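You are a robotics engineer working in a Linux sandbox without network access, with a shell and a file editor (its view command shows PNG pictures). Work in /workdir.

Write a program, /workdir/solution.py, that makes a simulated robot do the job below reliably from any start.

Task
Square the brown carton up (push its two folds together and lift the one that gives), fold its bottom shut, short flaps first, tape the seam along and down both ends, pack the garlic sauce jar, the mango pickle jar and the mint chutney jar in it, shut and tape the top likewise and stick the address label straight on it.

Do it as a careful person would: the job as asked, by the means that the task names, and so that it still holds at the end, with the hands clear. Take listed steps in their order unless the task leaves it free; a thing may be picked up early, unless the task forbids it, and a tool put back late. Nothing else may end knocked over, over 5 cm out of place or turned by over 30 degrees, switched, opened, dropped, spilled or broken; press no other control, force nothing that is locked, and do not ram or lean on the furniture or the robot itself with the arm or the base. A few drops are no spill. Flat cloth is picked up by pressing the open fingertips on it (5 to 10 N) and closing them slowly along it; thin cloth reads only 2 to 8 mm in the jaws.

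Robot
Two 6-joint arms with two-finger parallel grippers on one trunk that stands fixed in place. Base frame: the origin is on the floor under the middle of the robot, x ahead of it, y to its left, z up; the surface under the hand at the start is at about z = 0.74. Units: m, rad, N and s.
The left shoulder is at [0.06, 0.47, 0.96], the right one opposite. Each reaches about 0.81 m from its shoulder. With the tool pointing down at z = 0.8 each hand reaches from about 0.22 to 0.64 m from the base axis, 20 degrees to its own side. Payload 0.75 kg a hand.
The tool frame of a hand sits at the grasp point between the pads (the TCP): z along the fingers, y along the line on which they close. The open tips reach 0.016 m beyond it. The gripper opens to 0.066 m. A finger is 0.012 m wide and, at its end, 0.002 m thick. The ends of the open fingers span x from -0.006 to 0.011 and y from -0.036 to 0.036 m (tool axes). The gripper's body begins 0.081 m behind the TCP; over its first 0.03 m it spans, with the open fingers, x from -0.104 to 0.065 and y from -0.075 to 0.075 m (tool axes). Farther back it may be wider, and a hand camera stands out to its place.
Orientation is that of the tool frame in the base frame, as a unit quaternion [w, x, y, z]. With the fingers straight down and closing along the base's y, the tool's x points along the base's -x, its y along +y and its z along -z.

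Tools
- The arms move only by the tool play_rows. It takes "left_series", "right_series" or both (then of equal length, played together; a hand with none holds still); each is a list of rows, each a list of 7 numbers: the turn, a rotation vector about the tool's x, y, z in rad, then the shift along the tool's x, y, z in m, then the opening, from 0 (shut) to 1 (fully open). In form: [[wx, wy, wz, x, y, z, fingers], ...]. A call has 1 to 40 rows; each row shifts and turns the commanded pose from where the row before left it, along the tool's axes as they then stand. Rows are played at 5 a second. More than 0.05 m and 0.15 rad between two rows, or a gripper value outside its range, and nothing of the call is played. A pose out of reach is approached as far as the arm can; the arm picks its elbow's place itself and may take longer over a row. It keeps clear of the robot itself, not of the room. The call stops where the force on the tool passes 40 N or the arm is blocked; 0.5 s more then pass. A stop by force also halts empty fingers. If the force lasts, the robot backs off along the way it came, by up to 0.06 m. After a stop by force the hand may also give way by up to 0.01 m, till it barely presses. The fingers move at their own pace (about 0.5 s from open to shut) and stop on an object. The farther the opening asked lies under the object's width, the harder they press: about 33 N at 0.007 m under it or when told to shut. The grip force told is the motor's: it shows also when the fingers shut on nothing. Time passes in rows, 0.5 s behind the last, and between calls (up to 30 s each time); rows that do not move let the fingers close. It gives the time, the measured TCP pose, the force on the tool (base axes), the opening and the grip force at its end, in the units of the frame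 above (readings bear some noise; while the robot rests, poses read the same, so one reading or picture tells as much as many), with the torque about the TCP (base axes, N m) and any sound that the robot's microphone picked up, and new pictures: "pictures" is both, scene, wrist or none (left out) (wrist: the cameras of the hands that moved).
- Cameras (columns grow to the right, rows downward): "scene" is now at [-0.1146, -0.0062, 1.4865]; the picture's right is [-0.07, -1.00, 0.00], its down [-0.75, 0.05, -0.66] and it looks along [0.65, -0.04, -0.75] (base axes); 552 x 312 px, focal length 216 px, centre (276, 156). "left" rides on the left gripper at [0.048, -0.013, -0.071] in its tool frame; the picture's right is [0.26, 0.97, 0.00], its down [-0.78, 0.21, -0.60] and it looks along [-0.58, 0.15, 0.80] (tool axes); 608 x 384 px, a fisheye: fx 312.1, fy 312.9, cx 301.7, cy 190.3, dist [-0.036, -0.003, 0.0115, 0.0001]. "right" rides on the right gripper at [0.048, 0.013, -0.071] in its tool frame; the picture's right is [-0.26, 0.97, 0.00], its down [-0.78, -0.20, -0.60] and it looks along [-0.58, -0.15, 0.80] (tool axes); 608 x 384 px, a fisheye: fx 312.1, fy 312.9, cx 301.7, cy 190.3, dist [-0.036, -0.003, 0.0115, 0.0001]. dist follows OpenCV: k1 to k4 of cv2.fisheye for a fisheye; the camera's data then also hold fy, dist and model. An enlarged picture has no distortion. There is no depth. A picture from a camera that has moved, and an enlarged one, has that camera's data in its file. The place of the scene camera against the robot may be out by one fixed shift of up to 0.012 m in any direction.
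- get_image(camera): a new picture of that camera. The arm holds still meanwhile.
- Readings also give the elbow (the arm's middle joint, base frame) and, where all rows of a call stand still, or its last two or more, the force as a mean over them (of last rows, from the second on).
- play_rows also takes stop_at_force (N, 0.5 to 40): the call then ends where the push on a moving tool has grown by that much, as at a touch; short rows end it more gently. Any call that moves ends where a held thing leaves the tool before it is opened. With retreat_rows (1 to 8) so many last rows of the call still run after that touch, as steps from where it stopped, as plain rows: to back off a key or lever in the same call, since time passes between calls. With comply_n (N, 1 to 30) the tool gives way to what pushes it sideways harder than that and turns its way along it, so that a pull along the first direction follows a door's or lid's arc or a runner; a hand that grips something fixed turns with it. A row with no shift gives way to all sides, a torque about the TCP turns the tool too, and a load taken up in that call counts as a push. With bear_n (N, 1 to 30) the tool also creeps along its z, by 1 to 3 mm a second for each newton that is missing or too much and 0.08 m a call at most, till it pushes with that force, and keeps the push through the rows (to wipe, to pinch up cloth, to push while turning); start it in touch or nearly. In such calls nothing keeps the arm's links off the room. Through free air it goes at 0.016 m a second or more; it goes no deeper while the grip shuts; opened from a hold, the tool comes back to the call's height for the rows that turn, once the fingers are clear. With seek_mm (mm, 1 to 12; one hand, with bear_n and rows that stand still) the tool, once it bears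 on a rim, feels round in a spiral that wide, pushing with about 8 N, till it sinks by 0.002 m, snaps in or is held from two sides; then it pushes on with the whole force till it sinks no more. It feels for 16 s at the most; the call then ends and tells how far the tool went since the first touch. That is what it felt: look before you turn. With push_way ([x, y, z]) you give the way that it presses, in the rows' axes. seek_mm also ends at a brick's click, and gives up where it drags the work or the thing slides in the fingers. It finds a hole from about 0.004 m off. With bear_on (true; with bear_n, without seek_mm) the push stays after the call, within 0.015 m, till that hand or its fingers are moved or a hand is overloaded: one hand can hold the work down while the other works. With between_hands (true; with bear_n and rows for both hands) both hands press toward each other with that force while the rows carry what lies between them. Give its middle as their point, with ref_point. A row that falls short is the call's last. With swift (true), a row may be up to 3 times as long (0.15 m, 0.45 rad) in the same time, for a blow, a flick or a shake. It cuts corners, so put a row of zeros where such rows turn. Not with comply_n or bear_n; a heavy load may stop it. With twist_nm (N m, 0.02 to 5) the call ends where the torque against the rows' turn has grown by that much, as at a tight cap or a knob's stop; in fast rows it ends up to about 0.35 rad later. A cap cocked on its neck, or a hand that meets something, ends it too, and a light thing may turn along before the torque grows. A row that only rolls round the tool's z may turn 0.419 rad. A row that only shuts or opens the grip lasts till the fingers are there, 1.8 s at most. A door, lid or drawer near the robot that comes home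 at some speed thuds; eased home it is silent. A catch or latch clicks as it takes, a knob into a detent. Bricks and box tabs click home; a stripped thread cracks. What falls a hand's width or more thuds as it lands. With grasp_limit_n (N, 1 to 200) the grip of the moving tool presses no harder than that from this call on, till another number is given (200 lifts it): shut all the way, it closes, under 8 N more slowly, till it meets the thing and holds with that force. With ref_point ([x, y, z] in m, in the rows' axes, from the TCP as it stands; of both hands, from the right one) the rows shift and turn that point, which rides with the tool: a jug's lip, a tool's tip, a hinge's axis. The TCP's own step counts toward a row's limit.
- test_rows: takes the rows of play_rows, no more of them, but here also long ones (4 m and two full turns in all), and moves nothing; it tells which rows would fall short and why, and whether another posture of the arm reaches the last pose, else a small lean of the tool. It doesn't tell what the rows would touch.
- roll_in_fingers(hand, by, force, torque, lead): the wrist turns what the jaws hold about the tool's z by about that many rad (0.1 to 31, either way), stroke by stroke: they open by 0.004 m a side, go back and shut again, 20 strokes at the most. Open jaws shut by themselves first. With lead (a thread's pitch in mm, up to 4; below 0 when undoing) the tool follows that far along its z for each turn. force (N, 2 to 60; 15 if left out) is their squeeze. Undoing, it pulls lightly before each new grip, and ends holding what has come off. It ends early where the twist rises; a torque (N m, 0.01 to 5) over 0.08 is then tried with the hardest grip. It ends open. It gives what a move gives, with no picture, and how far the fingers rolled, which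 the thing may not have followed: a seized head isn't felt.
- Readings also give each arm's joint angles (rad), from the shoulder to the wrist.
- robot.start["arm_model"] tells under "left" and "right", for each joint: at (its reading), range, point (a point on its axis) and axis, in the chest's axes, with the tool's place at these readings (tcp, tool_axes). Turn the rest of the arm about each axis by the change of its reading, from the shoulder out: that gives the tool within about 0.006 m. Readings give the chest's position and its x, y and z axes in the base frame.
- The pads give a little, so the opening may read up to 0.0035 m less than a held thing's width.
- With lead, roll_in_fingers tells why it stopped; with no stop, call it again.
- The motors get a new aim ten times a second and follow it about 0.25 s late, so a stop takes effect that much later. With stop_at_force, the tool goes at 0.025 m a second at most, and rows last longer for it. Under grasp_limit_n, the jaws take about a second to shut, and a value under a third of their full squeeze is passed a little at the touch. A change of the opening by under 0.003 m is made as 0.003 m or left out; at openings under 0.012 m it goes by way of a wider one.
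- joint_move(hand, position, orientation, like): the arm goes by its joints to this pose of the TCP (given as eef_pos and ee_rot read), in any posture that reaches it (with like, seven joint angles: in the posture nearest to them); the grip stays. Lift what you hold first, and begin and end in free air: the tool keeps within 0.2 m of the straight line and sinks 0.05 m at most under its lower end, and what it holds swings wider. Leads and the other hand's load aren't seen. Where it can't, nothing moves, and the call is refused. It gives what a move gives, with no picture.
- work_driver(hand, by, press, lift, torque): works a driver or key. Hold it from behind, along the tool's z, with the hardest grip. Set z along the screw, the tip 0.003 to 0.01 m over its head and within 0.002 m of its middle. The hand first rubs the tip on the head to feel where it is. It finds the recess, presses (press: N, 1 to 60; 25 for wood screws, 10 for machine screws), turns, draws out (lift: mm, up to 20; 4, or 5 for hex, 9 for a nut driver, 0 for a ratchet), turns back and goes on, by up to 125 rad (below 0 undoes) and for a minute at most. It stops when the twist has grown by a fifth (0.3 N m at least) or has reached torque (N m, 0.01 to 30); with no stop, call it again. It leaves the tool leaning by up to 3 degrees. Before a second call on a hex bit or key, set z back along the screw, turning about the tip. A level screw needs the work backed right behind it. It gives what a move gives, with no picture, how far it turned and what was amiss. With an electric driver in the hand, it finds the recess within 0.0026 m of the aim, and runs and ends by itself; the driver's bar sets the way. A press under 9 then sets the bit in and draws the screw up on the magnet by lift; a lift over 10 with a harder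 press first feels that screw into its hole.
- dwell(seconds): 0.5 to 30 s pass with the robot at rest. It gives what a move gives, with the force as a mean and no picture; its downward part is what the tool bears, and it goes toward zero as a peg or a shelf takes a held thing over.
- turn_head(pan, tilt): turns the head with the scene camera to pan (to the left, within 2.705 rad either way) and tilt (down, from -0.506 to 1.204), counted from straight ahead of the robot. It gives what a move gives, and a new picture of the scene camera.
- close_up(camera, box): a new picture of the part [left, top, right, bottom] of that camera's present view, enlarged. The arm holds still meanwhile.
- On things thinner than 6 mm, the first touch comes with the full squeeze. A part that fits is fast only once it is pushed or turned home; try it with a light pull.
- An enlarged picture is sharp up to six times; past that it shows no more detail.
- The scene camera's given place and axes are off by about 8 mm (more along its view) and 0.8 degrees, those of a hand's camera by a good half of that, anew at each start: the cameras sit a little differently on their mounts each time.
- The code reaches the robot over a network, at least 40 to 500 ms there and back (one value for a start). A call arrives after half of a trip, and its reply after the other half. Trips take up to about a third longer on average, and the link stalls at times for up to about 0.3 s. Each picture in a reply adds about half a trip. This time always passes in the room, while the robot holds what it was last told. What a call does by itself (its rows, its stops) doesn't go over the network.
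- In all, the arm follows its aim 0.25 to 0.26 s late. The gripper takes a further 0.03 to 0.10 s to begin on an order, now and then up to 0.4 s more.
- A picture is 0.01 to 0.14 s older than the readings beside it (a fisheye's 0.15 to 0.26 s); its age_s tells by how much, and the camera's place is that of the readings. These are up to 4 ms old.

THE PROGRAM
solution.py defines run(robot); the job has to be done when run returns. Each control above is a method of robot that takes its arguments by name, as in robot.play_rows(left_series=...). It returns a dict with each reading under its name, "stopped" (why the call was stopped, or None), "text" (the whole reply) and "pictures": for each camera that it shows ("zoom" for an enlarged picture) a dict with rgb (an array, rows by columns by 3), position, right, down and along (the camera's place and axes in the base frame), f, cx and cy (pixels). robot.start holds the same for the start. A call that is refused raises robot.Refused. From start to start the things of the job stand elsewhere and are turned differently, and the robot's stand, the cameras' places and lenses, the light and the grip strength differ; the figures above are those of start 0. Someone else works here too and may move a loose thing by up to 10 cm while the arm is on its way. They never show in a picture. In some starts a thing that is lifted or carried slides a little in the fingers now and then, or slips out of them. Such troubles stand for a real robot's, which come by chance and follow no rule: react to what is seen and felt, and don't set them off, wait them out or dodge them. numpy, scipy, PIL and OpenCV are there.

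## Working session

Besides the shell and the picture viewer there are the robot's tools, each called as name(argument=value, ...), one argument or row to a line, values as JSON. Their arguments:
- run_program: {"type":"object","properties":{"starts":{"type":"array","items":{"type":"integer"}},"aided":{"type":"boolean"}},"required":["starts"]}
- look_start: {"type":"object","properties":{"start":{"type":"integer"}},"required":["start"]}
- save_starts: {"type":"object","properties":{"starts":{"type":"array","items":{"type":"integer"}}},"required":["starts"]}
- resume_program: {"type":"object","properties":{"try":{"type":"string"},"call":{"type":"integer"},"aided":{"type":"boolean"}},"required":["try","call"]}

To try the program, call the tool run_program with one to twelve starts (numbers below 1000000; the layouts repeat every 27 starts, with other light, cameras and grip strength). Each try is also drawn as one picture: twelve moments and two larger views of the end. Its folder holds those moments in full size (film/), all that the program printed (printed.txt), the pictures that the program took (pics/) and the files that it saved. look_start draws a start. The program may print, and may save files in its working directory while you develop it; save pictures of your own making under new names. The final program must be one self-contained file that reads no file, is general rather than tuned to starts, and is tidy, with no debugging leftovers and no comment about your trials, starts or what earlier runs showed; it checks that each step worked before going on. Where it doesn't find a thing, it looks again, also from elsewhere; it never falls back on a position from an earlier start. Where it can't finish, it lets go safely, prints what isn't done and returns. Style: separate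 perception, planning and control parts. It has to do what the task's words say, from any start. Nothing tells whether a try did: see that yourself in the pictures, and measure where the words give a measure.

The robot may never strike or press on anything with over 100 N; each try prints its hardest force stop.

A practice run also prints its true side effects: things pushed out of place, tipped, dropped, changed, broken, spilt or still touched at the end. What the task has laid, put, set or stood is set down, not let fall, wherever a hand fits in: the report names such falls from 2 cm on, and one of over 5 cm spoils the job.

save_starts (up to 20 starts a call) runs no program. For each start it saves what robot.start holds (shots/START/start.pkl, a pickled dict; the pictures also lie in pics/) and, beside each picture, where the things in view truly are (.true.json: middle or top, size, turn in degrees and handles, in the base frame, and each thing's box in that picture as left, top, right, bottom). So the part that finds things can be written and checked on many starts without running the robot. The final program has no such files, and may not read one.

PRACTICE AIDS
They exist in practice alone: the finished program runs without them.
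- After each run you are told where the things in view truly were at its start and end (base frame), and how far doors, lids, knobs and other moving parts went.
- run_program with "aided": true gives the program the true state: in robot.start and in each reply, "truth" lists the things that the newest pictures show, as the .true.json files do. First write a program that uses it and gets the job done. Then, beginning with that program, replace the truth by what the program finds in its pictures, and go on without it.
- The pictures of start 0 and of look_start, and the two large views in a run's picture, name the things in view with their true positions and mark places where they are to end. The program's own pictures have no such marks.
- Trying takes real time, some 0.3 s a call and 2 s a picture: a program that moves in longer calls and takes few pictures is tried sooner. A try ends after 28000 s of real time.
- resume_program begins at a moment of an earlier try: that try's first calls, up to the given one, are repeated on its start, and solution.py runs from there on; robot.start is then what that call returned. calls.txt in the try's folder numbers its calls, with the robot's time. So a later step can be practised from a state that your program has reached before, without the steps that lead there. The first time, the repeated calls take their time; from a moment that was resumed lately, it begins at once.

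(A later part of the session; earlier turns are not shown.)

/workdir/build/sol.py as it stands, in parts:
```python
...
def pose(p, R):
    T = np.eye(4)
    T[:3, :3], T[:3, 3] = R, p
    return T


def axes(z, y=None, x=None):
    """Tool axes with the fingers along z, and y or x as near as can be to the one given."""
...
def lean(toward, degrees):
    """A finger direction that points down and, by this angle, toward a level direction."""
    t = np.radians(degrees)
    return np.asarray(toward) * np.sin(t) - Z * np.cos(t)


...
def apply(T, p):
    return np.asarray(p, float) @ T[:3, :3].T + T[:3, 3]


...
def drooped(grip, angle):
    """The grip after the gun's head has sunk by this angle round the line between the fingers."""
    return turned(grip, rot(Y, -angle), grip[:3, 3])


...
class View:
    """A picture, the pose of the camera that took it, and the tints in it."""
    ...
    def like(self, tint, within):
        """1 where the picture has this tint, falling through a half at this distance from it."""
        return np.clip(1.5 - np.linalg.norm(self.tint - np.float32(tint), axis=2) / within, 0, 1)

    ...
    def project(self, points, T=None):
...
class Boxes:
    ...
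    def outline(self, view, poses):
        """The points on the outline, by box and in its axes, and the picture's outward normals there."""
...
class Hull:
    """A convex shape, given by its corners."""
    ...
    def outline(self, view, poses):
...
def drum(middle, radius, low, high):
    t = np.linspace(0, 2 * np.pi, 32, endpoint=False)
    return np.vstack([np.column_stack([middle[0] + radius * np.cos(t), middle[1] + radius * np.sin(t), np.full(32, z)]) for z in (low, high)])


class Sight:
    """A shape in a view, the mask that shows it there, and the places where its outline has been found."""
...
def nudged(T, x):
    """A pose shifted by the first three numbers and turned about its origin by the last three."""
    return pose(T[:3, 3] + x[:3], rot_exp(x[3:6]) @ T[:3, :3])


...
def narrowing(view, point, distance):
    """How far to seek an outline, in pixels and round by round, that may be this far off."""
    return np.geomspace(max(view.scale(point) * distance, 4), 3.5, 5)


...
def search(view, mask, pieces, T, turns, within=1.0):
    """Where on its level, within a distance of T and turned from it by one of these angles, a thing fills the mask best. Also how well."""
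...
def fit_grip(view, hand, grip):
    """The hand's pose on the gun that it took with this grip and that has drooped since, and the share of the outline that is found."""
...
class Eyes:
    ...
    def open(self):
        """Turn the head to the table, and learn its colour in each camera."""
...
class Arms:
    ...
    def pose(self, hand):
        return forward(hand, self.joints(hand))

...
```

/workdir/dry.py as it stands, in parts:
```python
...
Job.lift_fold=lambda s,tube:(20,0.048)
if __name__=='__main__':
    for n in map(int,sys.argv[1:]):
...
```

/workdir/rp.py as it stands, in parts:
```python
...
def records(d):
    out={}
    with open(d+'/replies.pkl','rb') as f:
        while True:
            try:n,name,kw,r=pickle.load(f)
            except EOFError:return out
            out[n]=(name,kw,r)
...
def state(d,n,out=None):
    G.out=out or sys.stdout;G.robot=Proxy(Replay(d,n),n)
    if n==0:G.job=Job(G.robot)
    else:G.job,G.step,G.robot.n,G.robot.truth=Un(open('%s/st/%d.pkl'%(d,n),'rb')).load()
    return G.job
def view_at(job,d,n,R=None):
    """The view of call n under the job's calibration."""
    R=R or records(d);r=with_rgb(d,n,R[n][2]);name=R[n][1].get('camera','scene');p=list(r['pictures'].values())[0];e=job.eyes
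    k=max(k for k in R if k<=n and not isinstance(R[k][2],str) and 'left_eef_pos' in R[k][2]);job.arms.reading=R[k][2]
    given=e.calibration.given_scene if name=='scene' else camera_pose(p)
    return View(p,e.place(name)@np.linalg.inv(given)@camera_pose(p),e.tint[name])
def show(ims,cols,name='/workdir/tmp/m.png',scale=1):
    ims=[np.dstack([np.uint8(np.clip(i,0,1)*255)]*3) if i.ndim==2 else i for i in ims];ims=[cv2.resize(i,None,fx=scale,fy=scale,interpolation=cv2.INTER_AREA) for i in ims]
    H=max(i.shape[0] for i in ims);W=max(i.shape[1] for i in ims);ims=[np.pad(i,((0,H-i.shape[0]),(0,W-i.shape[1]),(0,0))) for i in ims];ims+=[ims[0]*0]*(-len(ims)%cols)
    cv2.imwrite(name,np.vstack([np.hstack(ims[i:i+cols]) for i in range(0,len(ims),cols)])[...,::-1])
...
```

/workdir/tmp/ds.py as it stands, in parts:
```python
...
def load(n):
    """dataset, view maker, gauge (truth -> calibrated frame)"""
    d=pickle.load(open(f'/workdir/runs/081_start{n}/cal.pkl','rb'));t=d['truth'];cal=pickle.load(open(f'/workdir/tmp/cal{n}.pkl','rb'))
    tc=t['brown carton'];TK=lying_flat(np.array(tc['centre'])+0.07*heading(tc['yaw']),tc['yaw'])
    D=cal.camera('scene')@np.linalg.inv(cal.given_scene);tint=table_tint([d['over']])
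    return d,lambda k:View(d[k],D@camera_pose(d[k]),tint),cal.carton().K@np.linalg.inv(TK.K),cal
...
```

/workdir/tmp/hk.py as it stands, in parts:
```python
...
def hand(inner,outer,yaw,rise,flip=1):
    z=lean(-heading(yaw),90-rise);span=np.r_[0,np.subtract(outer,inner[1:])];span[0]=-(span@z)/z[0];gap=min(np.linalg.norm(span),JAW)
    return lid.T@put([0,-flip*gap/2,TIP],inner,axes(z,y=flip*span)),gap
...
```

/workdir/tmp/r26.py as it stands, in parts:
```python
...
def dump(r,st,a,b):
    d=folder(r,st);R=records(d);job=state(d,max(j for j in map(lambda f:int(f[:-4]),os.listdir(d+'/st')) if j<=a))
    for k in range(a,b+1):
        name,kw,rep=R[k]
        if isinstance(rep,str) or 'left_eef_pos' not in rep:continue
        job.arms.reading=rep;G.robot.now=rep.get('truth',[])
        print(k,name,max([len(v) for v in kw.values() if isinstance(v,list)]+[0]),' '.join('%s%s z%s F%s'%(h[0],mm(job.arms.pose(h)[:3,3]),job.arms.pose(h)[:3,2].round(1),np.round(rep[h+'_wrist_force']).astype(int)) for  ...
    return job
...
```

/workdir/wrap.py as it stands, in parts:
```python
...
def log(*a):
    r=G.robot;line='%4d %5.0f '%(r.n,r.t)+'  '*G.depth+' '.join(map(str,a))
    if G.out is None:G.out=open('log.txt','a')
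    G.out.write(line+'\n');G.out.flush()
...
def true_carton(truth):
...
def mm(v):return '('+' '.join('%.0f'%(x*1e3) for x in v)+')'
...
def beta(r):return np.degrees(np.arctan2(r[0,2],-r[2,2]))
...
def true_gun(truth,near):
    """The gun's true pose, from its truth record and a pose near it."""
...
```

```bash
cd /workdir; cat > tmp/w3.py <<'EOF'
import sys;sys.path.insert(0,'/workdir')
from rp import *
import io
run=int(sys.argv[1]);data=[]
for d in sorted(glob.glob('/workdir/runs/%03d_*'%run)):
    R=records(d);line=''
    sts=sorted(int(f[:-4]) for f in os.listdir(d+'/st'))
    def rel(n):
        k=max(k for k in R if k<=n and not isinstance(R[k][2],str) and 'left_eef_pos' in R[k][2]);job.arms.reading=R[k][2];H=job.arms.pose('right')
        TG=true_gun(R[n][2]['truth'],H@np.linalg.inv(g))
        if TG is None:return None,'-'
        tg=np.linalg.inv(TG)@H
        # closing axis in gun frame; tilt about gun x, turn about gun z
        y=-tg[:3,1];return tg,'(%.0f %.0f %.0f)'%(beta(tg),np.degrees(np.arctan2(y[2],y[1])),np.degrees(np.arctan2(-y[0],y[1])))
    for l in open(d+'/log.txt'):
        n=int(l.split()[0]) if l.split() and l.split()[0].isdigit() else 0
        if 'grasp right tape gun' in l:
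            if line:print(line)
            job=state(d,max(s for s in sts if s<=n),io.StringIO());g=GUN_GRIP
            tg,s=rel(n);line='%s %d G%.0f grasp %s%s'%(d.split('start')[1],n,R[n][2]['right_grasp_force'],mm(tg[:3,3]),s);ng=n
            line+=' lift '+rel(n+1)[1]
        m=re.search(r'find_grip \((\S+) (\S+) (\S+)\) beta ([\d.]+) roller-in-hand \((\S+) (\S+) (\S+)\)',l)
        if m:
            b=float(m[4]);g=pose([float(m[i])*1e-3 for i in (1,2,3)],axes(lean(X,b),y=-Y));tg,s=rel(n);line+=' air '+s;data.append((d,n,ng,max(s for s in sts if s<=n)))
        m=re.search(r'roll \((\S+) (\S+)\) x(\S+) rips (\d+) felt \((\S+) \S+ (\S+)\) gap ([\d.]+) TRUE roller \((\S+) (\S+) (\S+)\).* y(\S+)',l)
        if m and m[3]=='1' and (int(m[1]),int(m[2])) in ((121,-52),(121,-16),(80,14),(0,14),(-80,14),(-121,-9),(-121,-37)):line+=' '+rel(n)[1]
    print(line)
pickle.dump(data,open('tmp/grips%d.pkl'%run,'wb'))
EOF
python3 tmp/w3.py 93
```

```text
271 189 G33 grasp (-43 -16 -8)(35 -0 -1) lift (36 -2 -0) air (35 0 -1) (36 -0 -2) (36 0 -2) (35 1 0) (35 0 -0) (35 1 -0) (35 -1 0) (34 -1 1)/workdir/wrap.py:174: RuntimeWarning: invalid value encountered in arccos
  return np.r_[(x[:3]-t['centre'])/3e-4,(apply(T,[-0.0935,-0.0172,0])-t['handles'][0])/3e-4,(np.array([z.min(),z.max()])-t['foot_top_z'])/3e-4,(np.degrees(np.arccos(T[2,2]))-t['tilt'])/.3,((yaw_of(T[:3,0])-t['yaw']+180)%360-180)*np.hypot(*T[:2,0])/.3]
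Traceback (most recent call last):
  File "/workdir/tmp/w3.py", line 20, in <module>
    tg,s=rel(n);line='%s %d G%.0f grasp %s%s'%(d.split('start')[1],n,R[n][2]['right_grasp_force'],mm(tg[:3,3]),s);ng=n
         ~~~^^^
  File "/workdir/tmp/w3.py", line 10, in rel
    TG=true_gun(R[n][2]['truth'],H@np.linalg.inv(g))
  File "/workdir/wrap.py", line 175, in true_gun
    s=least_squares(res,np.r_[t['centre'],0,0,0]);return at(s.x)
ValueError: array must not contain infs or NaNs
```

```bash
cd /workdir; sed -i 's/np.degrees(np.arccos(T\[2,2\]))/np.degrees(np.arccos(min(T[2,2],1)))/' wrap.py; python3 tmp/w3.py 93 2>&1 | tail -45
```

```text
272 299 G28 grasp (-46 -18 -7)(35 0 1) lift (54 0 -1)
272 319 G28 grasp (-47 -17 -7)(35 -0 -2) lift (38 0 -0) air (37 1 -0) (38 -0 -1) (38 -0 -1) (42 1 0) (41 -0 0) (41 1 -1) (46 -1 2) (45 -1 3)
272 421 G28 grasp (-45 -18 -7)(35 0 2) lift (50 0 -0)
272 448 G28 grasp (-48 -21 -8)(35 0 0) lift (49 1 0)
276 177 G33 grasp (-36 -18 -8)(35 0 1) lift (38 -1 0) air (38 0 0) (39 0 -1) (39 -0 -1) (38 0 1) (38 -1 1) (38 -0 1) (38 -1 1) (38 -1 2)
276 464 G33 grasp (-40 -18 -8)(35 0 1) lift (38 -0 0) air (38 0 -0) (39 -0 -2) (39 0 -2) (38 0 1) (37 0 1) (37 1 -0) (36 -0 2) (36 -1 2)
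276 547 G32 grasp (-37 -18 -8)(35 0 0) lift (35 0 0) air (34 1 -0) (35 1 -2) (35 0 -2) (35 -0 0) (34 0 1) (33 -0 0) (33 1 1) (33 -1 2)
278 190 G21 grasp (-40 -22 -7)(35 0 1) lift (51 -2 0) air (51 -0 0) (50 1 -3) (51 0 -4) (49 -0 -0) (49 -1 -1) (49 -0 -4) (50 -0 1) (51 -0 2)
278 290 G21 grasp (-38 -22 -7)(35 0 1) lift (51 0 0) air (52 -1 0) (51 0 -4) (51 -0 -4) (50 2 -0) (49 0 -0) (50 -1 -4) (51 -0 1) (51 -1 2)
278 379 G21 grasp (-40 -22 -6)(35 0 1) lift (52 -1 -0) air (52 1 -0) (52 -0 -4) (52 -1 -5) (51 0 -1) (51 -2 -1) (51 -0 -3) (52 -0 1) (52 -1 1)
278 470 G21 grasp (-40 -22 -6)(35 0 1) lift (52 -2 0) air (52 1 -0) (51 1 -5) (52 -1 -4)
278 520 G21 grasp (-40 -22 -6)(35 -0 1) lift (51 -0 0) air (52 -1 -0) (51 1 -6) (51 2 -6)
278 569 G21 grasp (-40 -23 -7)(35 0 2) lift (51 0 0) air (51 -0 -0) (51 1 -3) (51 1 -4)
278 614 G21 grasp (-40 -22 -6)(35 -0 0) lift (52 -2 0) air (52 -2 0) (52 -1 -3) (51 -0 -4)
278 658 G22 grasp (-41 -23 -8)(35 0 1) lift (50 0 -0)
285 87 G29 grasp (-50 -17 -9)(34 -0 -2) lift (42 0 -0)
285 219 G29 grasp (-44 -17 -9)(35 -0 1) lift (38 1 0) air (38 -0 -0) (38 1 -2) (38 1 -1) (38 1 0) (37 0 -0) (37 1 -1) (36 0 1) (36 0 1)
285 539 G29 grasp (-44 -18 -7)(34 1 1) lift (40 -1 -0) air (40 1 -0) (40 1 -2) (40 1 -3) (41 -0 0) (40 0 -0) (40 0 -2) (40 -0 -0) (40 1 0)
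285 626 G29 grasp (-44 -17 -9)(35 0 1) lift (38 -1 -0)
285 644 G29 grasp (-41 -17 -8)(35 -0 1) lift (36 0 -0) air (36 1 0) (35 3 -6) (35 3 -7) (39 0 -0) (38 0 -0) (37 0 -2) (37 -0 -0) (37 -0 1)
286 88 G29 grasp (-37 -17 -8)(35 -0 -1) lift (49 2 1)
286 215 G29 grasp (-36 -18 -9)(35 0 1) lift (49 0 1) air (49 -1 0) (49 0 -3) (49 1 -3)
286 265 G28 grasp (-32 -18 -8)(35 -0 1) lift (49 -0 1) air (49 -1 -0) (49 1 -2) (49 -1 -2)
286 315 G29 grasp (-37 -18 -9)(35 0 2) lift (49 1 0) air (48 1 -0) (48 1 -3) (49 -0 -3) (47 0 0) (47 -1 1) (46 0 -2) (47 -1 1) (47 -0 2)
286 395 G28 grasp (-34 -18 -8)(35 0 1) lift (50 1 0) air (49 0 -0) (49 1 -2) (50 0 -3) (48 -0 1) (48 -0 -0) (47 0 -1) (48 -0 1) (48 -1 2)
286 695 G29 grasp (-33 -19 -8)(35 0 2) lift (49 0 0) air (49 -1 0) (49 0 -3) (49 1 -2) (48 1 0) (48 -1 0) (47 0 -0) (47 -0 1) (47 -0 1)
288 86 G26 grasp (-34 -16 -7)(35 0 -3) lift (39 1 -0)
288 256 G26 grasp (-36 -18 -8)(35 0 0) lift (47 1 -3)
288 277 G26 grasp (-36 -19 -9)(35 1 1) lift (38 0 -1) air (38 -0 -1) (37 2 -2) (38 1 -3) (40 -2 0) (40 1 -0) (40 0 -0) (39 1 0) (39 1 1)
288 548 G26 grasp (-34 -18 -9)(35 -0 1) lift (36 -0 -0) air (41 2 -1) (42 -0 -2) (42 -0 -2) (42 0 -1) (41 -1 -0) (42 1 -0) (42 0 1) (41 0 2)
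290 201 G26 grasp (-33 -19 -6)(36 0 0) lift (50 -1 -1) air (54 0 1) (53 0 -2) (53 1 -2) (52 1 0) (53 -0 0) (52 0 -1) (53 0 2) (53 0 4)
290 509 G26 grasp (-39 -20 -9)(35 -1 -0) lift (43 -0 -1) air (47 1 0) (48 -0 -1) (47 -0 -1)
290 554 G26 grasp (-38 -20 -9)(35 -1 -0) lift (37 0 -0) air (36 1 0) (36 1 -2) (36 2 -3)
290 604 G26 grasp (-38 -20 -9)(35 -1 0) lift (49 -4 -0) air (48 1 0) (48 2 -2) (48 2 -3)
290 652 G26 grasp (-35 -20 -8)(35 0 -0) lift (37 -0 -1) air (37 -1 0) (36 1 -3) (36 2 -4) (38 -0 1) (37 0 -0) (36 1 -1) (36 0 1) (36 0 2)
291 189 G30 grasp (-35 -19 -8)(35 0 1) lift (39 0 0) air (39 0 -0) (40 0 -3) (40 1 -3)
291 245 G30 grasp (-37 -19 -8)(35 0 1) lift (41 1 -0) air (41 0 -0) (42 1 -4) (42 0 -3) (42 1 0) (41 -0 1) (41 -0 0) (41 -0 1) (41 -0 1)
291 573 G30 grasp (-36 -19 -9)(35 0 1) lift (38 -0 0) air (38 1 -0) (37 2 -3) (37 3 -4) (39 1 1) (38 0 0) (37 0 -0) (38 -0 1) (37 -0 1)
293 211 G33 grasp (-40 -21 -6)(35 0 0) lift (39 0 -1) air (39 1 -0) (40 0 -2) (39 2 -3)
293 259 G33 grasp (-42 -21 -7)(35 0 -0) lift (39 -0 -1) air (39 1 -0) (39 1 -1) (40 1 -2) (40 2 0) (40 1 -0) (39 0 -1) (39 0 0) (39 0 1)
293 549 G33 grasp (-43 -21 -7)(35 -0 0) lift (39 0 -1) air (39 1 0) (39 0 -2) (39 1 -2) (39 3 -0) (39 1 0) (39 1 -1) (39 1 1) (39 0 1)
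294 206 G33 grasp (-43 -20 -9)(35 -1 -0) lift (37 -0 -0) air (37 1 -0) (40 1 -2) (40 1 -2) (38 3 0) (38 1 -0) (37 0 -0) (37 0 2) (37 0 2)
295 193 G33 grasp (-33 -15 -7)(35 -0 1) lift (39 0 0) air (40 -1 -0) (41 -1 -1) (40 -1 -1) (42 -1 1) (42 -1 1) (42 -1 1) (41 -0 3) (41 -0 3)
295 512 G33 grasp (-35 -14 -7)(35 -0 1) lift (41 -0 0) air (42 -1 0) (42 -0 -2) (42 -0 -2)
295 560 G32 grasp (-35 -14 -8)(35 0 1) lift (39 -0 0) air (40 -1 0) (40 -0 -1) (41 -0 -1) (39 1 1) (38 -1 0) (38 -0 0) (38 -0 1) (37 0 2)
```

```bash
cd /workdir; sed -n 1,330p src/e_see.py
```

```text
from d_plan import *

# ======================================================================
# Perception: pictures
# ======================================================================

# Tints: the logarithms of red over green and of green over blue, less those of the table.
GREEN_TABLE, WHITE, BROWN, ORANGE, RED = (0.0, 0.0), (0.15, -0.06), (0.34, 0.26), (0.52, 0.8), (1.14, 0.05)
LIDS = {"garlic sauce jar": (0.37, 0.96), "mango pickle jar": (1.39, 0.11), "mint chutney jar": (-0.51, 0.43)}


def camera_pose(picture):
    R = np.column_stack([picture["right"], picture["down"], picture["along"]])
    return pose(picture["position"], Rotation.from_matrix(R).as_matrix())


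def log_colours(rgb):
    return np.log(cv2.GaussianBlur(np.asarray(rgb, np.float32), (0, 0), 0.7) + 6)


def table_tint(pictures):
    """The table's colour for one camera: the greenest of what fills much of these pictures."""
    log = np.vstack([log_colours(picture["rgb"])[::3, ::3].reshape(-1, 3) for picture in pictures])
    ratios = log[:, :2] - log[:, 1:]
    lit = ratios[(log[:, 1] > 4.2) & (ratios[:, 1] > -0.05)]
    tint = np.median(lit[lit[:, 0] <= np.percentile(lit[:, 0], 12)], axis=0)
    return np.median(lit[np.abs(lit - tint).sum(axis=1) < 0.08], axis=0)


class View:
    """A picture, the pose of the camera that took it, and the tints in it."""

    def __init__(self, picture, T, table):
        self.rgb, self.T = np.asarray(picture["rgb"]), T
        self.f = np.array([picture["f"], picture.get("fy") or picture["f"]])
        self.centre = np.array([picture["cx"], picture["cy"]]) - 0.5
        self.dist = picture["dist"] if picture.get("model") == "fisheye" else None
        log = log_colours(self.rgb)
        self.light = log[..., 1]
        self.tint = (log[..., :2] - log[..., 1:] - table).astype(np.float32)
        self.dark = (log.max(axis=2) < 4.0).astype(np.float32)
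        red, _, blue = np.exp(log.transpose(2, 0, 1))
        burnt_out = np.clip((red - 246) / 8, 0, 1) * (red - blue - 10) / 50
        self.brown = np.clip(np.maximum((self.tint.sum(axis=2) - 0.03) / 0.49, burnt_out), 0, 1)

    def like(self, tint, within):
        """1 where the picture has this tint, falling through a half at this distance from it."""
        return np.clip(1.5 - np.linalg.norm(self.tint - np.float32(tint), axis=2) / within, 0, 1)

    def red(self):
        return np.clip((self.tint[..., 0] - self.tint[..., 1] - 0.2) / 0.6, 0, 1)

    def white(self, share=0.7):
        """1 where the picture has no colour and is as bright as the paper in it, falling through a half at this share of that."""
        plain = self.like(WHITE, 0.25)
        paper = np.percentile(self.light * (plain > 0.5), 99.5)
        return np.clip(0.5 + (np.exp(self.light - paper) - share) / (1 - share), 0, 1) * plain

    def _bend(self, t):
        k, s = self.dist, t * t
        return 1 + s * (k[0] + s * (k[1] + s * (k[2] + s * k[3])))

    def project(self, points, T=None):
        T = self.T if T is None else T
        p = (np.asarray(points, float) - T[:3, 3]) @ T[:3, :3]
        if self.dist is None:
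            return self.centre + self.f * p[..., :2] / np.maximum(p[..., 2:], 1e-3)
        r = np.linalg.norm(p[..., :2], axis=-1, keepdims=True) + 1e-12
        t = np.arctan2(r, p[..., 2:])
        return self.centre + self.f * p[..., :2] * t * self._bend(np.minimum(t, 1.5)) / r

    def rays(self, pixels):
        v = (np.asarray(pixels, float) - self.centre) / self.f
        z = np.ones_like(v[..., :1])
        if self.dist is not None:
            t = d = np.linalg.norm(v, axis=-1, keepdims=True) + 1e-12
            for _ in range(6):
                t = d / self._bend(t)
            v, z = v / d * np.sin(t), np.cos(t)
        return np.concatenate([v, z], -1) @ self.T[:3, :3].T

    def on_level(self, pixels, height):
        v = self.rays(pixels)
        return self.T[:3, 3] + v * (height - self.T[2, 3]) / np.minimum(v[..., 2:], -1e-3)

    def inside(self, pixels, margin=2):
        return ((pixels >= margin) & (pixels < np.array(self.rgb.shape[1::-1]) - 1 - margin)).all(axis=-1)

    def sample(self, image, pixels):
        grid = pixels.reshape(-1, pixels.shape[-2], 2).astype(np.float32)
        values = cv2.remap(image.astype(np.float32), grid[..., 0], grid[..., 1], cv2.INTER_LINEAR, borderMode=cv2.BORDER_CONSTANT)
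        return values.reshape(pixels.shape[:-1] + image.shape[2:])

    def scale(self, point):
        """Pixels to the metre at a point."""
        return self.f[0] / np.linalg.norm(point - self.T[:3, 3])


# ======================================================================
# Perception: fitting shapes to pictures
# ======================================================================

def placed(poses, owner, points):
    return np.einsum("nij,nj->ni", poses[owner, :3, :3], points) + poses[owner, :3, 3]


def first_hit(origin, rays, poses, halves):
    """How far each ray goes till it meets a box; infinite if it meets none."""
    start = np.einsum("bji,bj->bi", poses[:, :3, :3], origin - poses[:, :3, 3])[:, None]
    way = rays @ poses[:, :3, :3] + 1e-12
    a, b = (-halves[:, None] - start) / way, (halves[:, None] - start) / way
    near, far = np.minimum(a, b).max(axis=2), np.maximum(a, b).min(axis=2)
    return np.where((near <= far) & (near > 0), near, np.inf).min(axis=0)


class Boxes:
    """A shape made of boxes, each with a pose of its own, and points along their edges."""

    def __init__(self, halves, step=0.007):
        owner, points, ways = [], [], []
        for i, half in enumerate(halves):
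            for axis, s, t in itertools.product(range(3), (-1, 1), (-1, 1)):
                n = int(2 * half[axis] / step) * int(half[axis] > 0.005)
                p = np.tile(half * np.roll([0, s, t], axis), (n, 1))
                p[:, axis] = half[axis] * (2 * (np.arange(n) + 0.5) / max(n, 1) - 1)
                owner += [i] * n
                points.append(p)
                ways.append(np.tile(np.eye(3)[axis], (n, 1)))
        self.halves, self.owner, self.points, self.ways = halves, np.array(owner), np.vstack(points), np.vstack(ways)

    def edges(self, view, poses, which=slice(None)):
        """The edge points in the room and in the picture, and the edges' normals there."""
        world = placed(poses, self.owner[which], self.points[which])
        pixels = view.project(world)
        tangent = view.project(placed(poses, self.owner[which], self.points[which] + 0.001 * self.ways[which])) - pixels
        return world, pixels, tangent[:, ::-1] * [1, -1] / (np.linalg.norm(tangent, axis=1, keepdims=True) + 1e-9)

    def outline(self, view, poses):
        """The points on the outline, by box and in its axes, and the picture's outward normals there."""
        _, pixels, normal = self.edges(view, poses)

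        def solid(k, which):
            return np.isfinite(first_hit(view.T[:3, 3], view.rays(pixels[which] + k * normal[which]), poses, self.halves))

        keep = np.flatnonzero(view.inside(pixels))
        behind = solid(-0.3, keep)
        on_outline = behind != solid(0.3, keep)
        keep, behind = keep[on_outline], behind[on_outline]
        normal[keep] *= np.where(behind, 1, -1)[:, None]
        keep = keep[solid(-4, keep) & ~solid(4, keep)]
        return self.owner[keep], self.points[keep], normal[keep]


class Hull:
    """A convex shape, given by its corners."""

    def __init__(self, corners):
        self.corners = np.asarray(corners, float)

    def outline(self, view, poses):
        eye = np.linalg.inv(poses[0]) @ view.T
        rays = self.corners - eye[:3, 3]
        rays /= np.linalg.norm(rays, axis=1, keepdims=True)
        flat = rays @ axes(rays.mean(axis=0), x=eye[:3, 0])
        a = self.corners[cv2.convexHull(np.float32(1000 * flat[:, :2] / np.maximum(flat[:, 2:], 0.02)), returnPoints=False)[:, 0]]
        ways = np.roll(a, -1, axis=0) - a
        counts = (np.linalg.norm(ways, axis=1) / 0.003).astype(int) + 1
        side = np.repeat(np.arange(len(a)), counts)
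        points = a[side] + ways[side] * np.concatenate([(np.arange(n) + 0.5) / n for n in counts])[:, None]
        pixels = view.project(apply(poses[0], points))
        tangent = view.project(apply(poses[0], points + 0.01 * ways[side])) - pixels
        keep = view.inside(pixels)
        normal = tangent[:, ::-1] * [1, -1] / (np.linalg.norm(tangent, axis=1, keepdims=True) + 1e-9)
        return np.zeros(keep.sum(), int), points[keep], normal[keep]


def brick(middle, size):
    return CORNERS * np.asarray(size) / 2 + middle


def rounded(middle, size, radius):
    ball = np.array([unit(v) for v in itertools.product((0, 0.5, 1), repeat=3) if any(v)])
    return np.vstack([middle + corner * (np.asarray(size) / 2 - radius + radius * ball) for corner in CORNERS])


def drum(middle, radius, low, high):
    t = np.linspace(0, 2 * np.pi, 32, endpoint=False)
    return np.vstack([np.column_stack([middle[0] + radius * np.cos(t), middle[1] + radius * np.sin(t), np.full(32, z)]) for z in (low, high)])


class Sight:
    """A shape in a view, the mask that shows it there, and the places where its outline has been found."""

    def __init__(self, view, shape, mask, dark_hides=True):
        self.view, self.shape, self.mask, self.dark_hides = view, shape, mask, dark_hides
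        self.sought = 0

    def match(self, poses, reach):
        view = self.view
        owner, points, normal = self.shape.outline(view, poses)
        self.sought, self.found = len(owner), (owner, points, normal, np.zeros(0))
        if not self.sought:
            return
        pixels, steps = view.project(placed(poses, owner, points)), np.arange(-reach - 4, reach + 5)
        line = pixels[:, None] + steps[:, None] * normal[:, None]
        mask, seen = view.sample(self.mask, line), view.inside(line)
        fall = mask[:, 2:-6] + mask[:, 3:-5] - mask[:, 5:-3] - mask[:, 6:-2]
        good = (mask[:, :-8] > 0.7) & (mask[:, 8:] < 0.5) & seen[:, :-8] & seen[:, 8:]
        if self.dark_hides:
            light = view.sample(view.light, line)
            good &= (light[:, 8:] > light[:, :-8] - 0.6) & (light[:, 8:] > 3.9)
        score = fall * good * (1 - 0.5 * np.abs(steps[4:-4]) / reach)
        best, row = np.clip(score.argmax(axis=1), 1, 2 * reach - 1), np.arange(self.sought)
        before, peak, after = (fall[row, best + k] for k in (-1, 0, 1))
        offset = best - reach + np.clip((after - before) / (2 * np.maximum(2 * peak - before - after, 1e-3)), -1, 1)
        found = score[row, best] > 0.3
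        self.found = owner[found], points[found], normal[found], ((pixels * normal).sum(axis=1) + offset)[found]

    def errors(self, poses, camera):
        owner, points, normal, goal = self.found
        return (self.view.project(placed(poses, owner, points), camera) * normal).sum(axis=1) - goal


def gauss_newton(misfit, x, rounds=3):
    """Lessen misfit(x), errors in standard deviations with outliers among them, and x itself. Also gives the normal matrix."""
    for _ in range(rounds):
        errors = misfit(x)
        slopes = np.column_stack([(misfit(x + d) - errors) / 1e-3 for d in np.eye(len(x)) * 1e-3])
        weighted = slopes.T / (1 + (errors / 2) ** 2)
        normal = weighted @ slopes + np.eye(len(x))
        x = x - np.linalg.solve(normal, weighted @ errors + x)
    return x, normal


class Fit:
    """Finds the numbers x, each about 0 +- 1, with which build(x), the shapes' poses and the camera's, match the sights best."""

    def __init__(self, sights, build, count, reaches):
        def misfit(x, spread=1.0):
            poses, camera = build(x)
            return np.concatenate([sight.errors(poses, camera) for sight in sights]) / spread

        self.x = np.zeros(count)
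        for reach in reaches:
            poses, sights[0].view.T = build(self.x)
            for sight in sights:
                sight.match(poses, int(reach))
            self.x, self.normal = gauss_newton(lambda x: misfit(x, max(reach / 4, 0.7)), self.x)
        self.poses, sights[0].view.T = build(self.x)
        self.errors = misfit(self.x)
        self.matched = int((np.abs(self.errors) < 2).sum())
        self.share = self.matched / max(sum(sight.sought for sight in sights), 1)


def nudged(T, x):
    """A pose shifted by the first three numbers and turned about its origin by the last three."""
    return pose(T[:3, 3] + x[:3], rot_exp(x[3:6]) @ T[:3, :3])


def slid(T, x):
    """A pose shifted on its level by the first two numbers and turned about the vertical by the third."""
    return nudged(T, np.array([x[0], x[1], 0, 0, 0, x[2]]))


def narrowing(view, point, distance):
    """How far to seek an outline, in pixels and round by round, that may be this far off."""
    return np.geomspace(max(view.scale(point) * distance, 4), 3.5, 5)


def fit_on_level(sights, T, off=0.012):
    """The pose of a thing that stands or lies within this distance of the pose T, and the fit."""
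    view = sights[0].view
    fit = Fit(sights, lambda x: (slid(T, x * [0.02, 0.02, 0.2])[None], view.T), 3, narrowing(view, T[:3, 3], off))
    return fit.poses[0], fit


def silhouette(view, pieces, T, shrink=1.0):
    """A mask of convex pieces, given by their corners in the frame T."""
    image = np.zeros((np.array(view.rgb.shape[:2]) / shrink).astype(int), np.uint8)
    for corners in pieces:
        pixels = (view.project(apply(T, corners)) + 0.5) / shrink - 0.5
        cv2.fillConvexPoly(image, cv2.convexHull(np.int32(np.round(np.clip(pixels, -3000, 3000) * 8))), 1, shift=3)
    return image


def search(view, mask, pieces, T, turns, within=1.0):
    """Where on its level, within a distance of T and turned from it by one of these angles, a thing fills the mask best. Also how well."""
    shrink = max(view.scale(T[:3, 3]) / 250, 1.0)
    small = cv2.resize(mask, tuple((np.array(mask.shape[::-1]) / shrink).astype(int)), interpolation=cv2.INTER_AREA)
    origin = view.project(T[:3, 3])
    grid = (np.dstack(np.meshgrid(np.arange(small.shape[1]), np.arange(small.shape[0]))) + 0.5) * shrink - 0.5
    places = view.on_level(grid, T[2, 3])
    far = np.linalg.norm(places - T[:3, 3], axis=2) > within
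    best = (-np.inf, T)
    for turn in turns:
        U = turned(T, rot(Z, turn), T[:3, 3])
        inner = silhouette(view, pieces, U, shrink)
        rim = cv2.dilate(inner, np.ones((7, 7), np.uint8)) - inner
        if not inner.any() or not rim.any():
            continue
        kernel = np.float32(inner / inner.sum() - 0.7 * rim / rim.sum())
        anchor = np.clip(np.round((origin + 0.5) / shrink - 0.5), 0, np.array(small.shape[::-1]) - 1).astype(int)
        score = np.where(far, -1, cv2.filter2D(small, -1, kernel, anchor=tuple(anchor.tolist()), borderType=cv2.BORDER_CONSTANT))
        at = np.unravel_index(score.argmax(), score.shape)
        if score[at] > best[0]:
            best = (float(score[at]), pose(places[at], U[:3, :3]))
    return best[1], best[0]


# ======================================================================
# Perception: the things of the job
# ======================================================================

class Look:
    """How a thing looks: its convex pieces in its own frame, and the mask of a view that shows them."""

    def __init__(self, name, pieces, mask, turns=True, share=0.5):
        self.name, self.pieces, self.mask, self.turns, self.share = name, pieces, mask, turns, share
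        self.size = np.abs(np.vstack(pieces)).max()

    def sights(self, view):
        mask = self.mask(view)
        return [Sight(view, Hull(corners), mask, dark_hides=False) for corners in self.pieces]

    def find(self, view, T, within, turn):
        """Its pose within this distance and this turn of T, or None."""
        turns = np.linspace(-turn, turn, 2 * (turn // 7) + 1) if self.turns else [0]
        U, score = search(view, self.mask(view), self.pieces, T, turns, within)
        if score < 0.4:
            return None
```

```bash
cd /workdir; cat > tmp/w4.py <<'EOF'
import sys;sys.path.insert(0,'/workdir')
from rp import *
import io
data=pickle.load(open('tmp/grips93.pkl','rb'));out=[]
for d,n,ng,s in data:
    R=records(d);job=state(d,s,io.StringIO());v=view_at(job,d,n);H=job.arms.pose('right');lid=Lid(job.table.carton)
    tr=R[n][2]['truth'];TG=true_gun(tr,H@np.linalg.inv(drooped(GUN_GRIP,7)));tc=true_carton(tr)
    Rm=tc[0][:3,:3]*np.sign(np.diag(tc[0][:3,:3].T@lid.T[:3,:3]));TL=pose(tc[0][:3,3]+Rm[:,2]*HALF[2],Rm)
    l=[l for l in open(d+'/log.txt') if 'find_gun right' in l and int(l.split()[0])<=ng][-1];m=re.search(r'right \((\S+) (\S+) (\S+)\) y(\S+)',l)
    gun=pose([float(m[i])*1e-3 for i in (1,2,3)],rot(Z,float(m[4])));job.arms.reading=R[ng][2];felt=np.linalg.inv(gun)@job.arms.pose('right')
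    g0=pose([felt[0,3],GUN_GRIP[1,3],felt[2,3]],GUN_GRIP[:3,:3])
    out.append(dict(name='%s/%d'%(d.split('start')[1],n),pic=dict(rgb=v.rgb,f=v.f[0],cx=v.centre[0]+.5,cy=v.centre[1]+.5),T=v.T,tint=job.eyes.tint['scene'],H=H,TG=TG,TL=TL,L=lid.T,g0=g0))
pickle.dump(out,open('tmp/gripset.pkl','wb'))
ims=[]
for o in [out[i] for i in (0,8,17,20)]:
    v=View(o['pic'],o['T'],o['tint']);g,share=fit_grip(v,o['H'],o['g0']);im=cv2.resize(v.rgb,None,fx=2,fy=2)
    for T,col in ((o['H']@np.linalg.inv(g),(0,255,255)),(o['L']@np.linalg.inv(o['TL'])@o['TG'],(0,0,255))):
        for c in [GUN_ROLL]+GUN_LOOK.pieces+[drum(ROLLER[:2],.012,-.024,.024)]:
            _,p,_=Hull(c).outline(v,T[None])
            for x,y in (v.project(apply(T,p))*2+.5).round().astype(int):cv2.circle(im,(int(x),int(y)),1,col,-1)
    c=v.project(o['TG'][:3,3])*2;x0=int(max(c[0]-330,0));y0=int(max(c[1]-330,0));ims.append(im[y0:y0+660,x0:x0+660]);print(o['name'],v.rgb.shape,share)
show(ims,2)
EOF
python3 tmp/w4.py
```

```text
271/193 (312, 552, 3) 0.35492957746478876
278/194 (312, 552, 3) 0.3159340659340659
285/648 (312, 552, 3) 0.3878116343490305
286/319 (312, 552, 3) 0.32231404958677684
```

View /workdir/tmp/m.png

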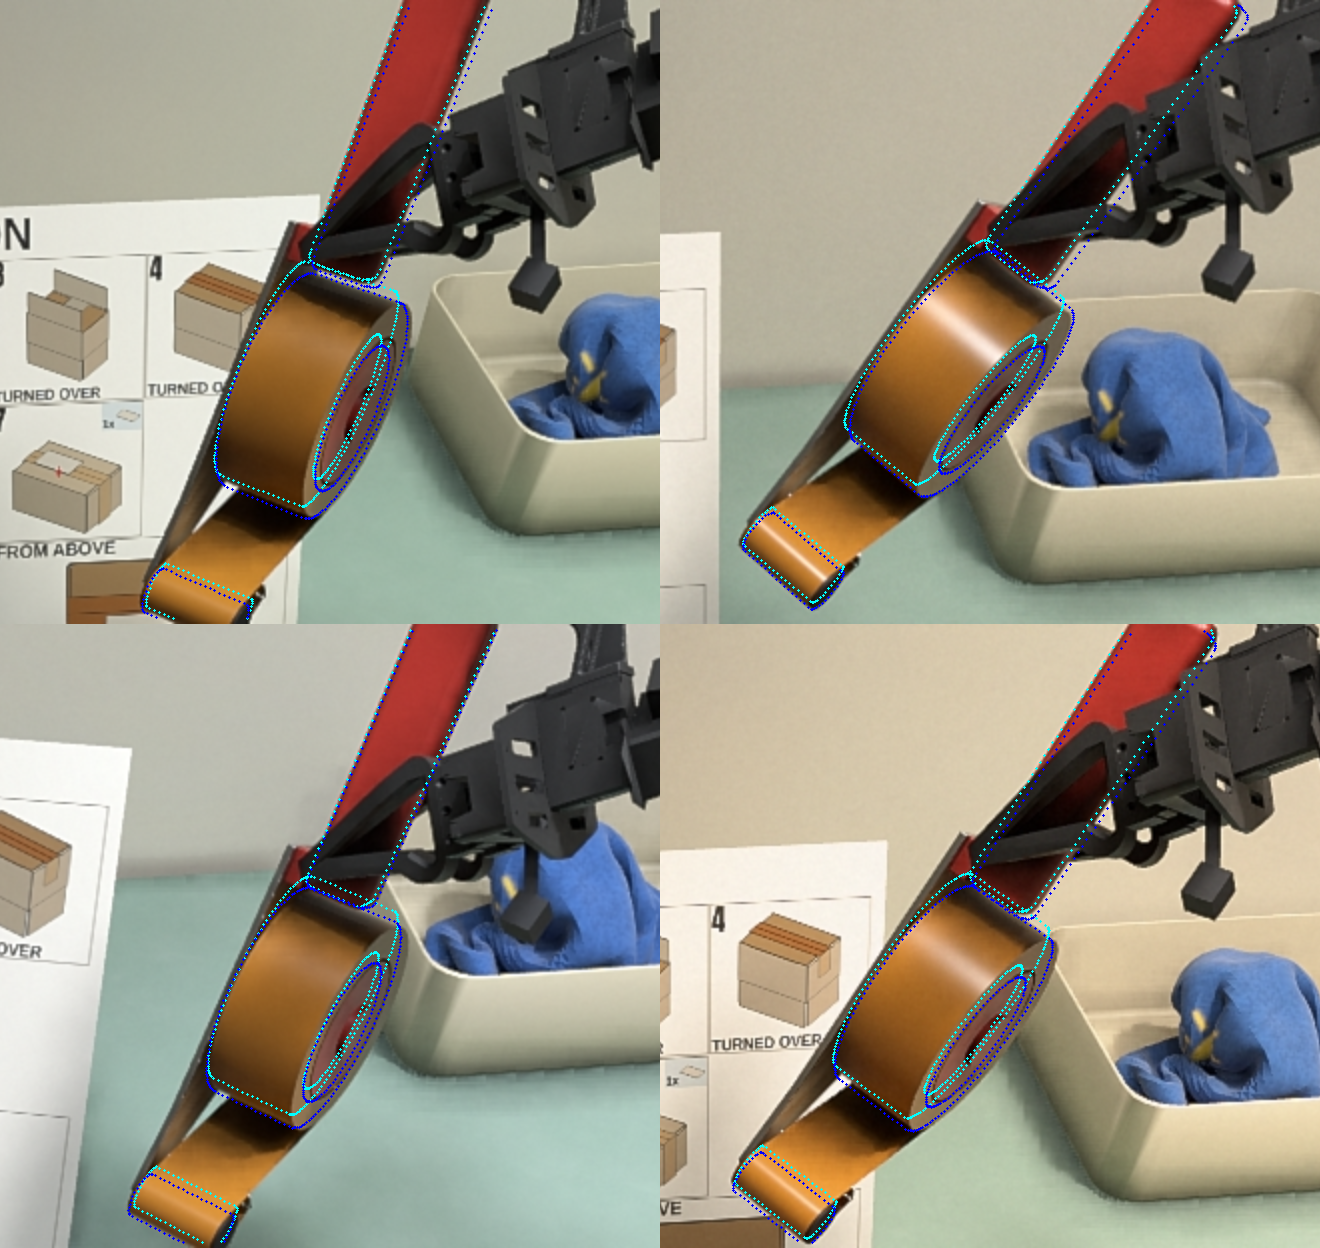

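```bash
cd /workdir; cat > tmp/w5.py <<'EOF'
import sys;sys.path.insert(0,'/workdir')
from rp import *
S=pickle.load(open('tmp/gripset.pkl','rb'))
def variant(parts,shift,turn,reach=0.012):
    def f(view,hand,grip):
        red=view.red();orange=view.like(ORANGE,0.35)
        all_={'roll':Sight(view,Hull(GUN_ROLL),np.maximum(orange,red)),'hub':Sight(view,Hull(GUN_LOOK.pieces[0]),red),'handle':Sight(view,Hull(GUN_LOOK.pieces[1]),red),
          'roller':Sight(view,Hull(drum(ROLLER[:2],.012,-.024,.024)),orange,False),'handle2':Sight(view,Hull(GUN_LOOK.pieces[1]),red,False)}
        sights=[all_[p] for p in parts]
        def fit(droop):
            def build(x):
                gun=hand@np.linalg.inv(drooped(grip,droop+6*x[0]))
                return nudged(gun,x[1:]*np.repeat([shift,turn],3))[None],view.T
            return Fit(sights,build,7,narrowing(view,hand[:3,3],reach))
        best=max(map(fit,(0,6,12,18)),key=lambda f:f.matched)
        return np.linalg.inv(best.poses[0])@hand,best.share
    return f
def test(name,f):
    E=[];sh=[]
    for o in S:
        v=View(o['pic'],o['T'].copy(),o['tint']);g,share=f(v,o['H'],o['g0'])
        bel=apply(np.linalg.inv(o['L'])@o['H']@np.linalg.inv(g),ROLLER);tr=apply(np.linalg.inv(o['TL'])@o['TG'],ROLLER)
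        tb=beta(np.linalg.inv(o['TG'])@o['H']);E.append(np.r_[(tr-bel)*1e3,beta(g)-tb]);sh.append(share)
    E=np.array(E);print(name,'mean',E.mean(0).round(1),'sd',E.std(0).round(1),'max',np.abs(E).max(0).round(1),'share %.2f %.2f'%(min(sh),np.mean(sh)));return E
if __name__=='__main__':
    test('old',fit_grip)
    for parts in (('roll','hub','handle'),('roller','handle'),('roll','roller','handle'),('roller',)):
        for shift,turn in ((1e-5,1e-5),(0.0003,1e-5),(0.001,1e-5)):
            test(str((parts,shift,turn)),variant(parts,shift,turn))
EOF
time python3 tmp/w5.py
```

```text
old mean [-8.5 -2.4  4.2  0.7] sd [3.7 2.2 2.5 0.4] max [17.   5.9 10.2  1.8] share 0.29 0.34
(('roll', 'hub', 'handle'), 1e-05, 1e-05) mean [-0.2  1.9 -4.6 -0.4] sd [2.3 7.7 3.4 2. ] max [ 5.7 21.9 13.4  5. ] share 0.08 0.20
(('roll', 'hub', 'handle'), 0.0003, 1e-05) mean [ 0.1  1.4 -4.3 -0.4] sd [2.3 3.6 2.8 1. ] max [ 4.9 12.1 12.7  3.4] share 0.12 0.22
(('roll', 'hub', 'handle'), 0.001, 1e-05) mean [ 0.3  0.  -1.9 -0.2] sd [2.2 2.8 2.3 0.8] max [4.8 8.3 8.7 2.3] share 0.21 0.25
(('roller', 'handle'), 1e-05, 1e-05) mean [-0.   3.5 -4.3 -0.9] sd [2.1 8.3 3.5 2. ] max [ 4.8 22.6 13.2  5.2] share 0.12 0.40
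(('roller', 'handle'), 0.0003, 1e-05) mean [ 0.3  0.9 -4.1 -0.3] sd [2.  1.8 2.6 0.4] max [ 4.7  6.7 12.2  1.4] share 0.32 0.49
(('roller', 'handle'), 0.001, 1e-05) mean [-1.3 -0.6 -1.1 -0.2] sd [2.1 1.6 1.7 0.3] max [5.2 3.8 4.2 0.8] share 0.47 0.58
(('roll', 'roller', 'handle'), 1e-05, 1e-05) mean [-0.4 -0.4 -5.1  0.4] sd [2.8 3.3 2.7 1.2] max [ 7.  12.9 13.1  2.8] share 0.09 0.26
(('roll', 'roller', 'handle'), 0.0003, 1e-05) mean [ 0.2  1.6 -4.2 -0.4] sd [2.  1.3 2.5 0.3] max [ 4.5  5.3 11.8  1.2] share 0.24 0.33
(('roll', 'roller', 'handle'), 0.001, 1e-05) mean [-1.3  0.2 -1.5 -0.4] sd [2.  1.8 2.  0.4] max [5.1 6.5 7.9 1.6] share 0.29 0.36
(('roller',), 1e-05, 1e-05) mean [-0.3  1.4 -4.9 -0.2] sd [2.7 1.6 2.7 1. ] max [ 6.7  3.8 12.9  1.9] share 0.21 0.38
(('roller',), 0.0003, 1e-05) mean [-0.1  1.2 -4.7 -0.2] sd [2.4 1.7 2.7 1. ] max [ 6.   3.8 13.   2. ] share 0.23 0.42
(('roller',), 0.001, 1e-05) mean [ 0.4  1.  -4.  -0.1] sd [2.1 1.6 2.4 1. ] max [4.4 3.7 8.1 2.2] share 0.33 0.46
real	0m58.161s
user	0m56.394s
sys	0m0.269s
```

```bash
cd /workdir; cat > tmp/w6.py <<'EOF'
from w5 import *
for parts in (('roller','handle'),('roller','handle','hub')):
    for shift,turn in ((0.001,0.003),(0.0015,1e-5),(0.002,1e-5)):
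        test(str((parts,shift,turn)),variant(parts,shift,turn))
EOF
PYTHONPATH=tmp python3 tmp/w6.py; awk '$1>=330' runs/093_start294/log.txt | cut -c1-150 | head -70
```

```text
 340   624 jar_stands True (376 -187 744) | TRUE (370 -185 777) y-145.0 tilt0 
 343   632 find_carton (408 -178 792) y-74.4 sq91 stands up[2, 1, 0, 0] lo[90, 90, 90, 90] | TRUE (407 -174 792) y-73.9 z[-0.    0.01  1.  ] sq90 bb90
 343   632 > bring PACKING
 343   632 > take_jar left mango pickle jar 20
 343   632   > start l:105:1.00
 346   638   find_jar mango pickle jar left (320 234 749) moved 2.4 | TRUE (317 236 782) y-98.0 tilt0 
 348   640   find_jar mango pickle jar left (320 234 749) moved 0.2 | TRUE (317 236 782) y-98.0 tilt0 
 350   642   grasp left mango pickle jar gap 0.0411 miss (0 -1 -2) 
 351   644 > stand_jar left (263 0 740) 20
 360   656   jar_stands True (263 0 740) | TRUE (260 -1 773) y-126.0 tilt0 
 362   661 > take_jar right mango pickle jar 20
 362   661   > start r:15:0.78
 366   670   find_jar mango pickle jar right (263 -3 740) moved 3.2 | TRUE (260 -1 773) y-126.0 tilt0 
 372   676   find_jar mango pickle jar right (263 -4 740) moved 0.5 | TRUE (260 -1 773) y-126.0 tilt0 
 374   680   grasp right mango pickle jar gap 0.0394 miss (1 -0 -0) 
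 375   681 > start r:(20,array([0.4535,-0.2169,0.7474]),0.011:2.01
 390   705 jar_stands True (454 -217 747) | TRUE (456 -205 780) y39.0 tilt0 
 393   710 find_carton (408 -178 792) y-74.4 sq91 stands up[2, 1, 0, 0] lo[90, 90, 90, 90] | TRUE (407 -174 792) y-73.9 z[-0.    0.01  1.  ] sq90 bb90
 393   710 > bring PACKING
 393   710 > take_jar left garlic sauce jar 20
 393   710   > start l:105:1.00
 396   716   find_jar garlic sauce jar left (334 313 749) moved 2.2 | TRUE (329 315 782) y-98.0 tilt0 
 396   716   > start l:195:1.00
 399   721   find_jar garlic sauce jar left (333 311 749) moved 2.0 | TRUE (329 315 782) y-98.0 tilt0 
 399   721   > start l:105:1.00
 402   725   find_jar garlic sauce jar left (334 313 749) moved 2.5 | TRUE (329 315 782) y-98.0 tilt0 
 402   725   > start l:195:1.00
 405   730   find_jar garlic sauce jar left (333 311 749) moved 2.6 | TRUE (329 315 782) y-98.0 tilt0 
 405   730 PRINT Trouble in packing the jars: a thing does not stay where it is seen
 405   730 > recover
 405   730   > withdraw left
 410   736   find_jar garlic sauce jar None (334 311 749) moved 1.4 | TRUE (329 315 782) y-98.0 tilt0 
 411   736   find_gun None (439 -414 769) y-13.7 moved 0.5 | TRUE (439 -410 769) y-14.0 tilt0 
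 412   736   find_carton (408 -178 792) y-74.4 sq91 stands up[2, 1, 0, 0] lo[90, 90, 90, 90] | TRUE (407 -174 792) y-73.9 z[-0.    0.01  1.  ] sq90 bb
 412   736 > bring PACKING
 412   736 > take_jar left garlic sauce jar 20
 412   736   > start l:105:1.00
 414   741   find_jar garlic sauce jar left (334 313 749) moved 2.2 | TRUE (329 315 782) y-98.0 tilt0 
 414   741   > start l:195:1.00
 417   746   find_jar garlic sauce jar left (332 311 749) moved 2.2 | TRUE (329 315 782) y-98.0 tilt0 
 417   746   > start l:105:1.00
 420   751   find_jar garlic sauce jar left (334 313 749) moved 2.6 | TRUE (329 315 782) y-98.0 tilt0 
 420   751   > start l:195:1.00
 422   754   find_jar garlic sauce jar left (333 311 749) moved 2.0 | TRUE (329 315 782) y-98.0 tilt0 
 422   754 PRINT Trouble in packing the jars: a thing does not stay where it is seen
 422   754 > recover
 422   754   > withdraw left
 427   761   find_jar garlic sauce jar None (334 311 749) moved 0.7 | TRUE (329 315 782) y-98.0 tilt0 
 428   761   find_gun None (439 -414 769) y-13.7 moved 0.1 | TRUE (439 -410 769) y-14.0 tilt0 
 429   761   find_carton (408 -178 792) y-74.4 sq91 stands up[2, 1, 0, 0] lo[90, 90, 90, 90] | TRUE (407 -174 792) y-73.9 z[-0.    0.01  1.  ] sq90 bb
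 429   761 > bring PACKING
 429   761 > take_jar left garlic sauce jar 20
 429   761   > start l:105:1.00
 431   766   find_jar garlic sauce jar left (335 312 749) moved 1.7 | TRUE (329 315 782) y-98.0 tilt0 
 431   766   > start l:195:1.00
 436   773   find_jar garlic sauce jar left (332 311 749) moved 2.8 | TRUE (329 315 782) y-98.0 tilt0 
 436   773   > start l:105:1.00
 439   778   find_jar garlic sauce jar left (333 313 749) moved 2.6 | TRUE (329 315 782) y-98.0 tilt0 
 439   778   > start l:195:1.00
 443   784   find_jar garlic sauce jar left (333 311 749) moved 2.1 | TRUE (329 315 782) y-98.0 tilt0 
 443   784 PRINT Trouble in packing the jars: a thing does not stay where it is seen
 443   784 > recover
 443   784   > withdraw left
 448   790   find_jar garlic sauce jar None (334 311 749) moved 1.3 | TRUE (329 315 782) y-98.0 tilt0 
 449   790   find_gun None (439 -414 769) y-13.7 moved 0.0 | TRUE (439 -410 769) y-14.0 tilt0 
 450   790   find_carton (408 -178 792) y-74.4 sq91 stands up[2, 1, 0, 0] lo[90, 90, 90, 90] | TRUE (407 -174 792) y-73.9 z[-0.    0.01  1.  ] sq90 bb
 450   790 > bring PACKING
 450   790 > take_jar left garlic sauce jar 20
 450   790   > start l:105:1.00
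 453   796   find_jar garlic sauce jar left (335 313 749) moved 2.3 | TRUE (329 315 782) y-98.0 tilt0 Traceback (most recent call last):
  File "/workdir/tmp/w6.py", line 1, in <module>
    from w5 import *
  File "/workdir/tmp/w5.py", line 2, in <module>
    from rp import *
  File "/workdir/rp.py", line 4, in <module>
    import wrap
  File "/workdir/wrap.py", line 4, in <module>
    import sol
  File "/workdir/build/sol.py", line 6, in <module>
    import cv2
ModuleNotFoundError: No module named 'cv2'
```

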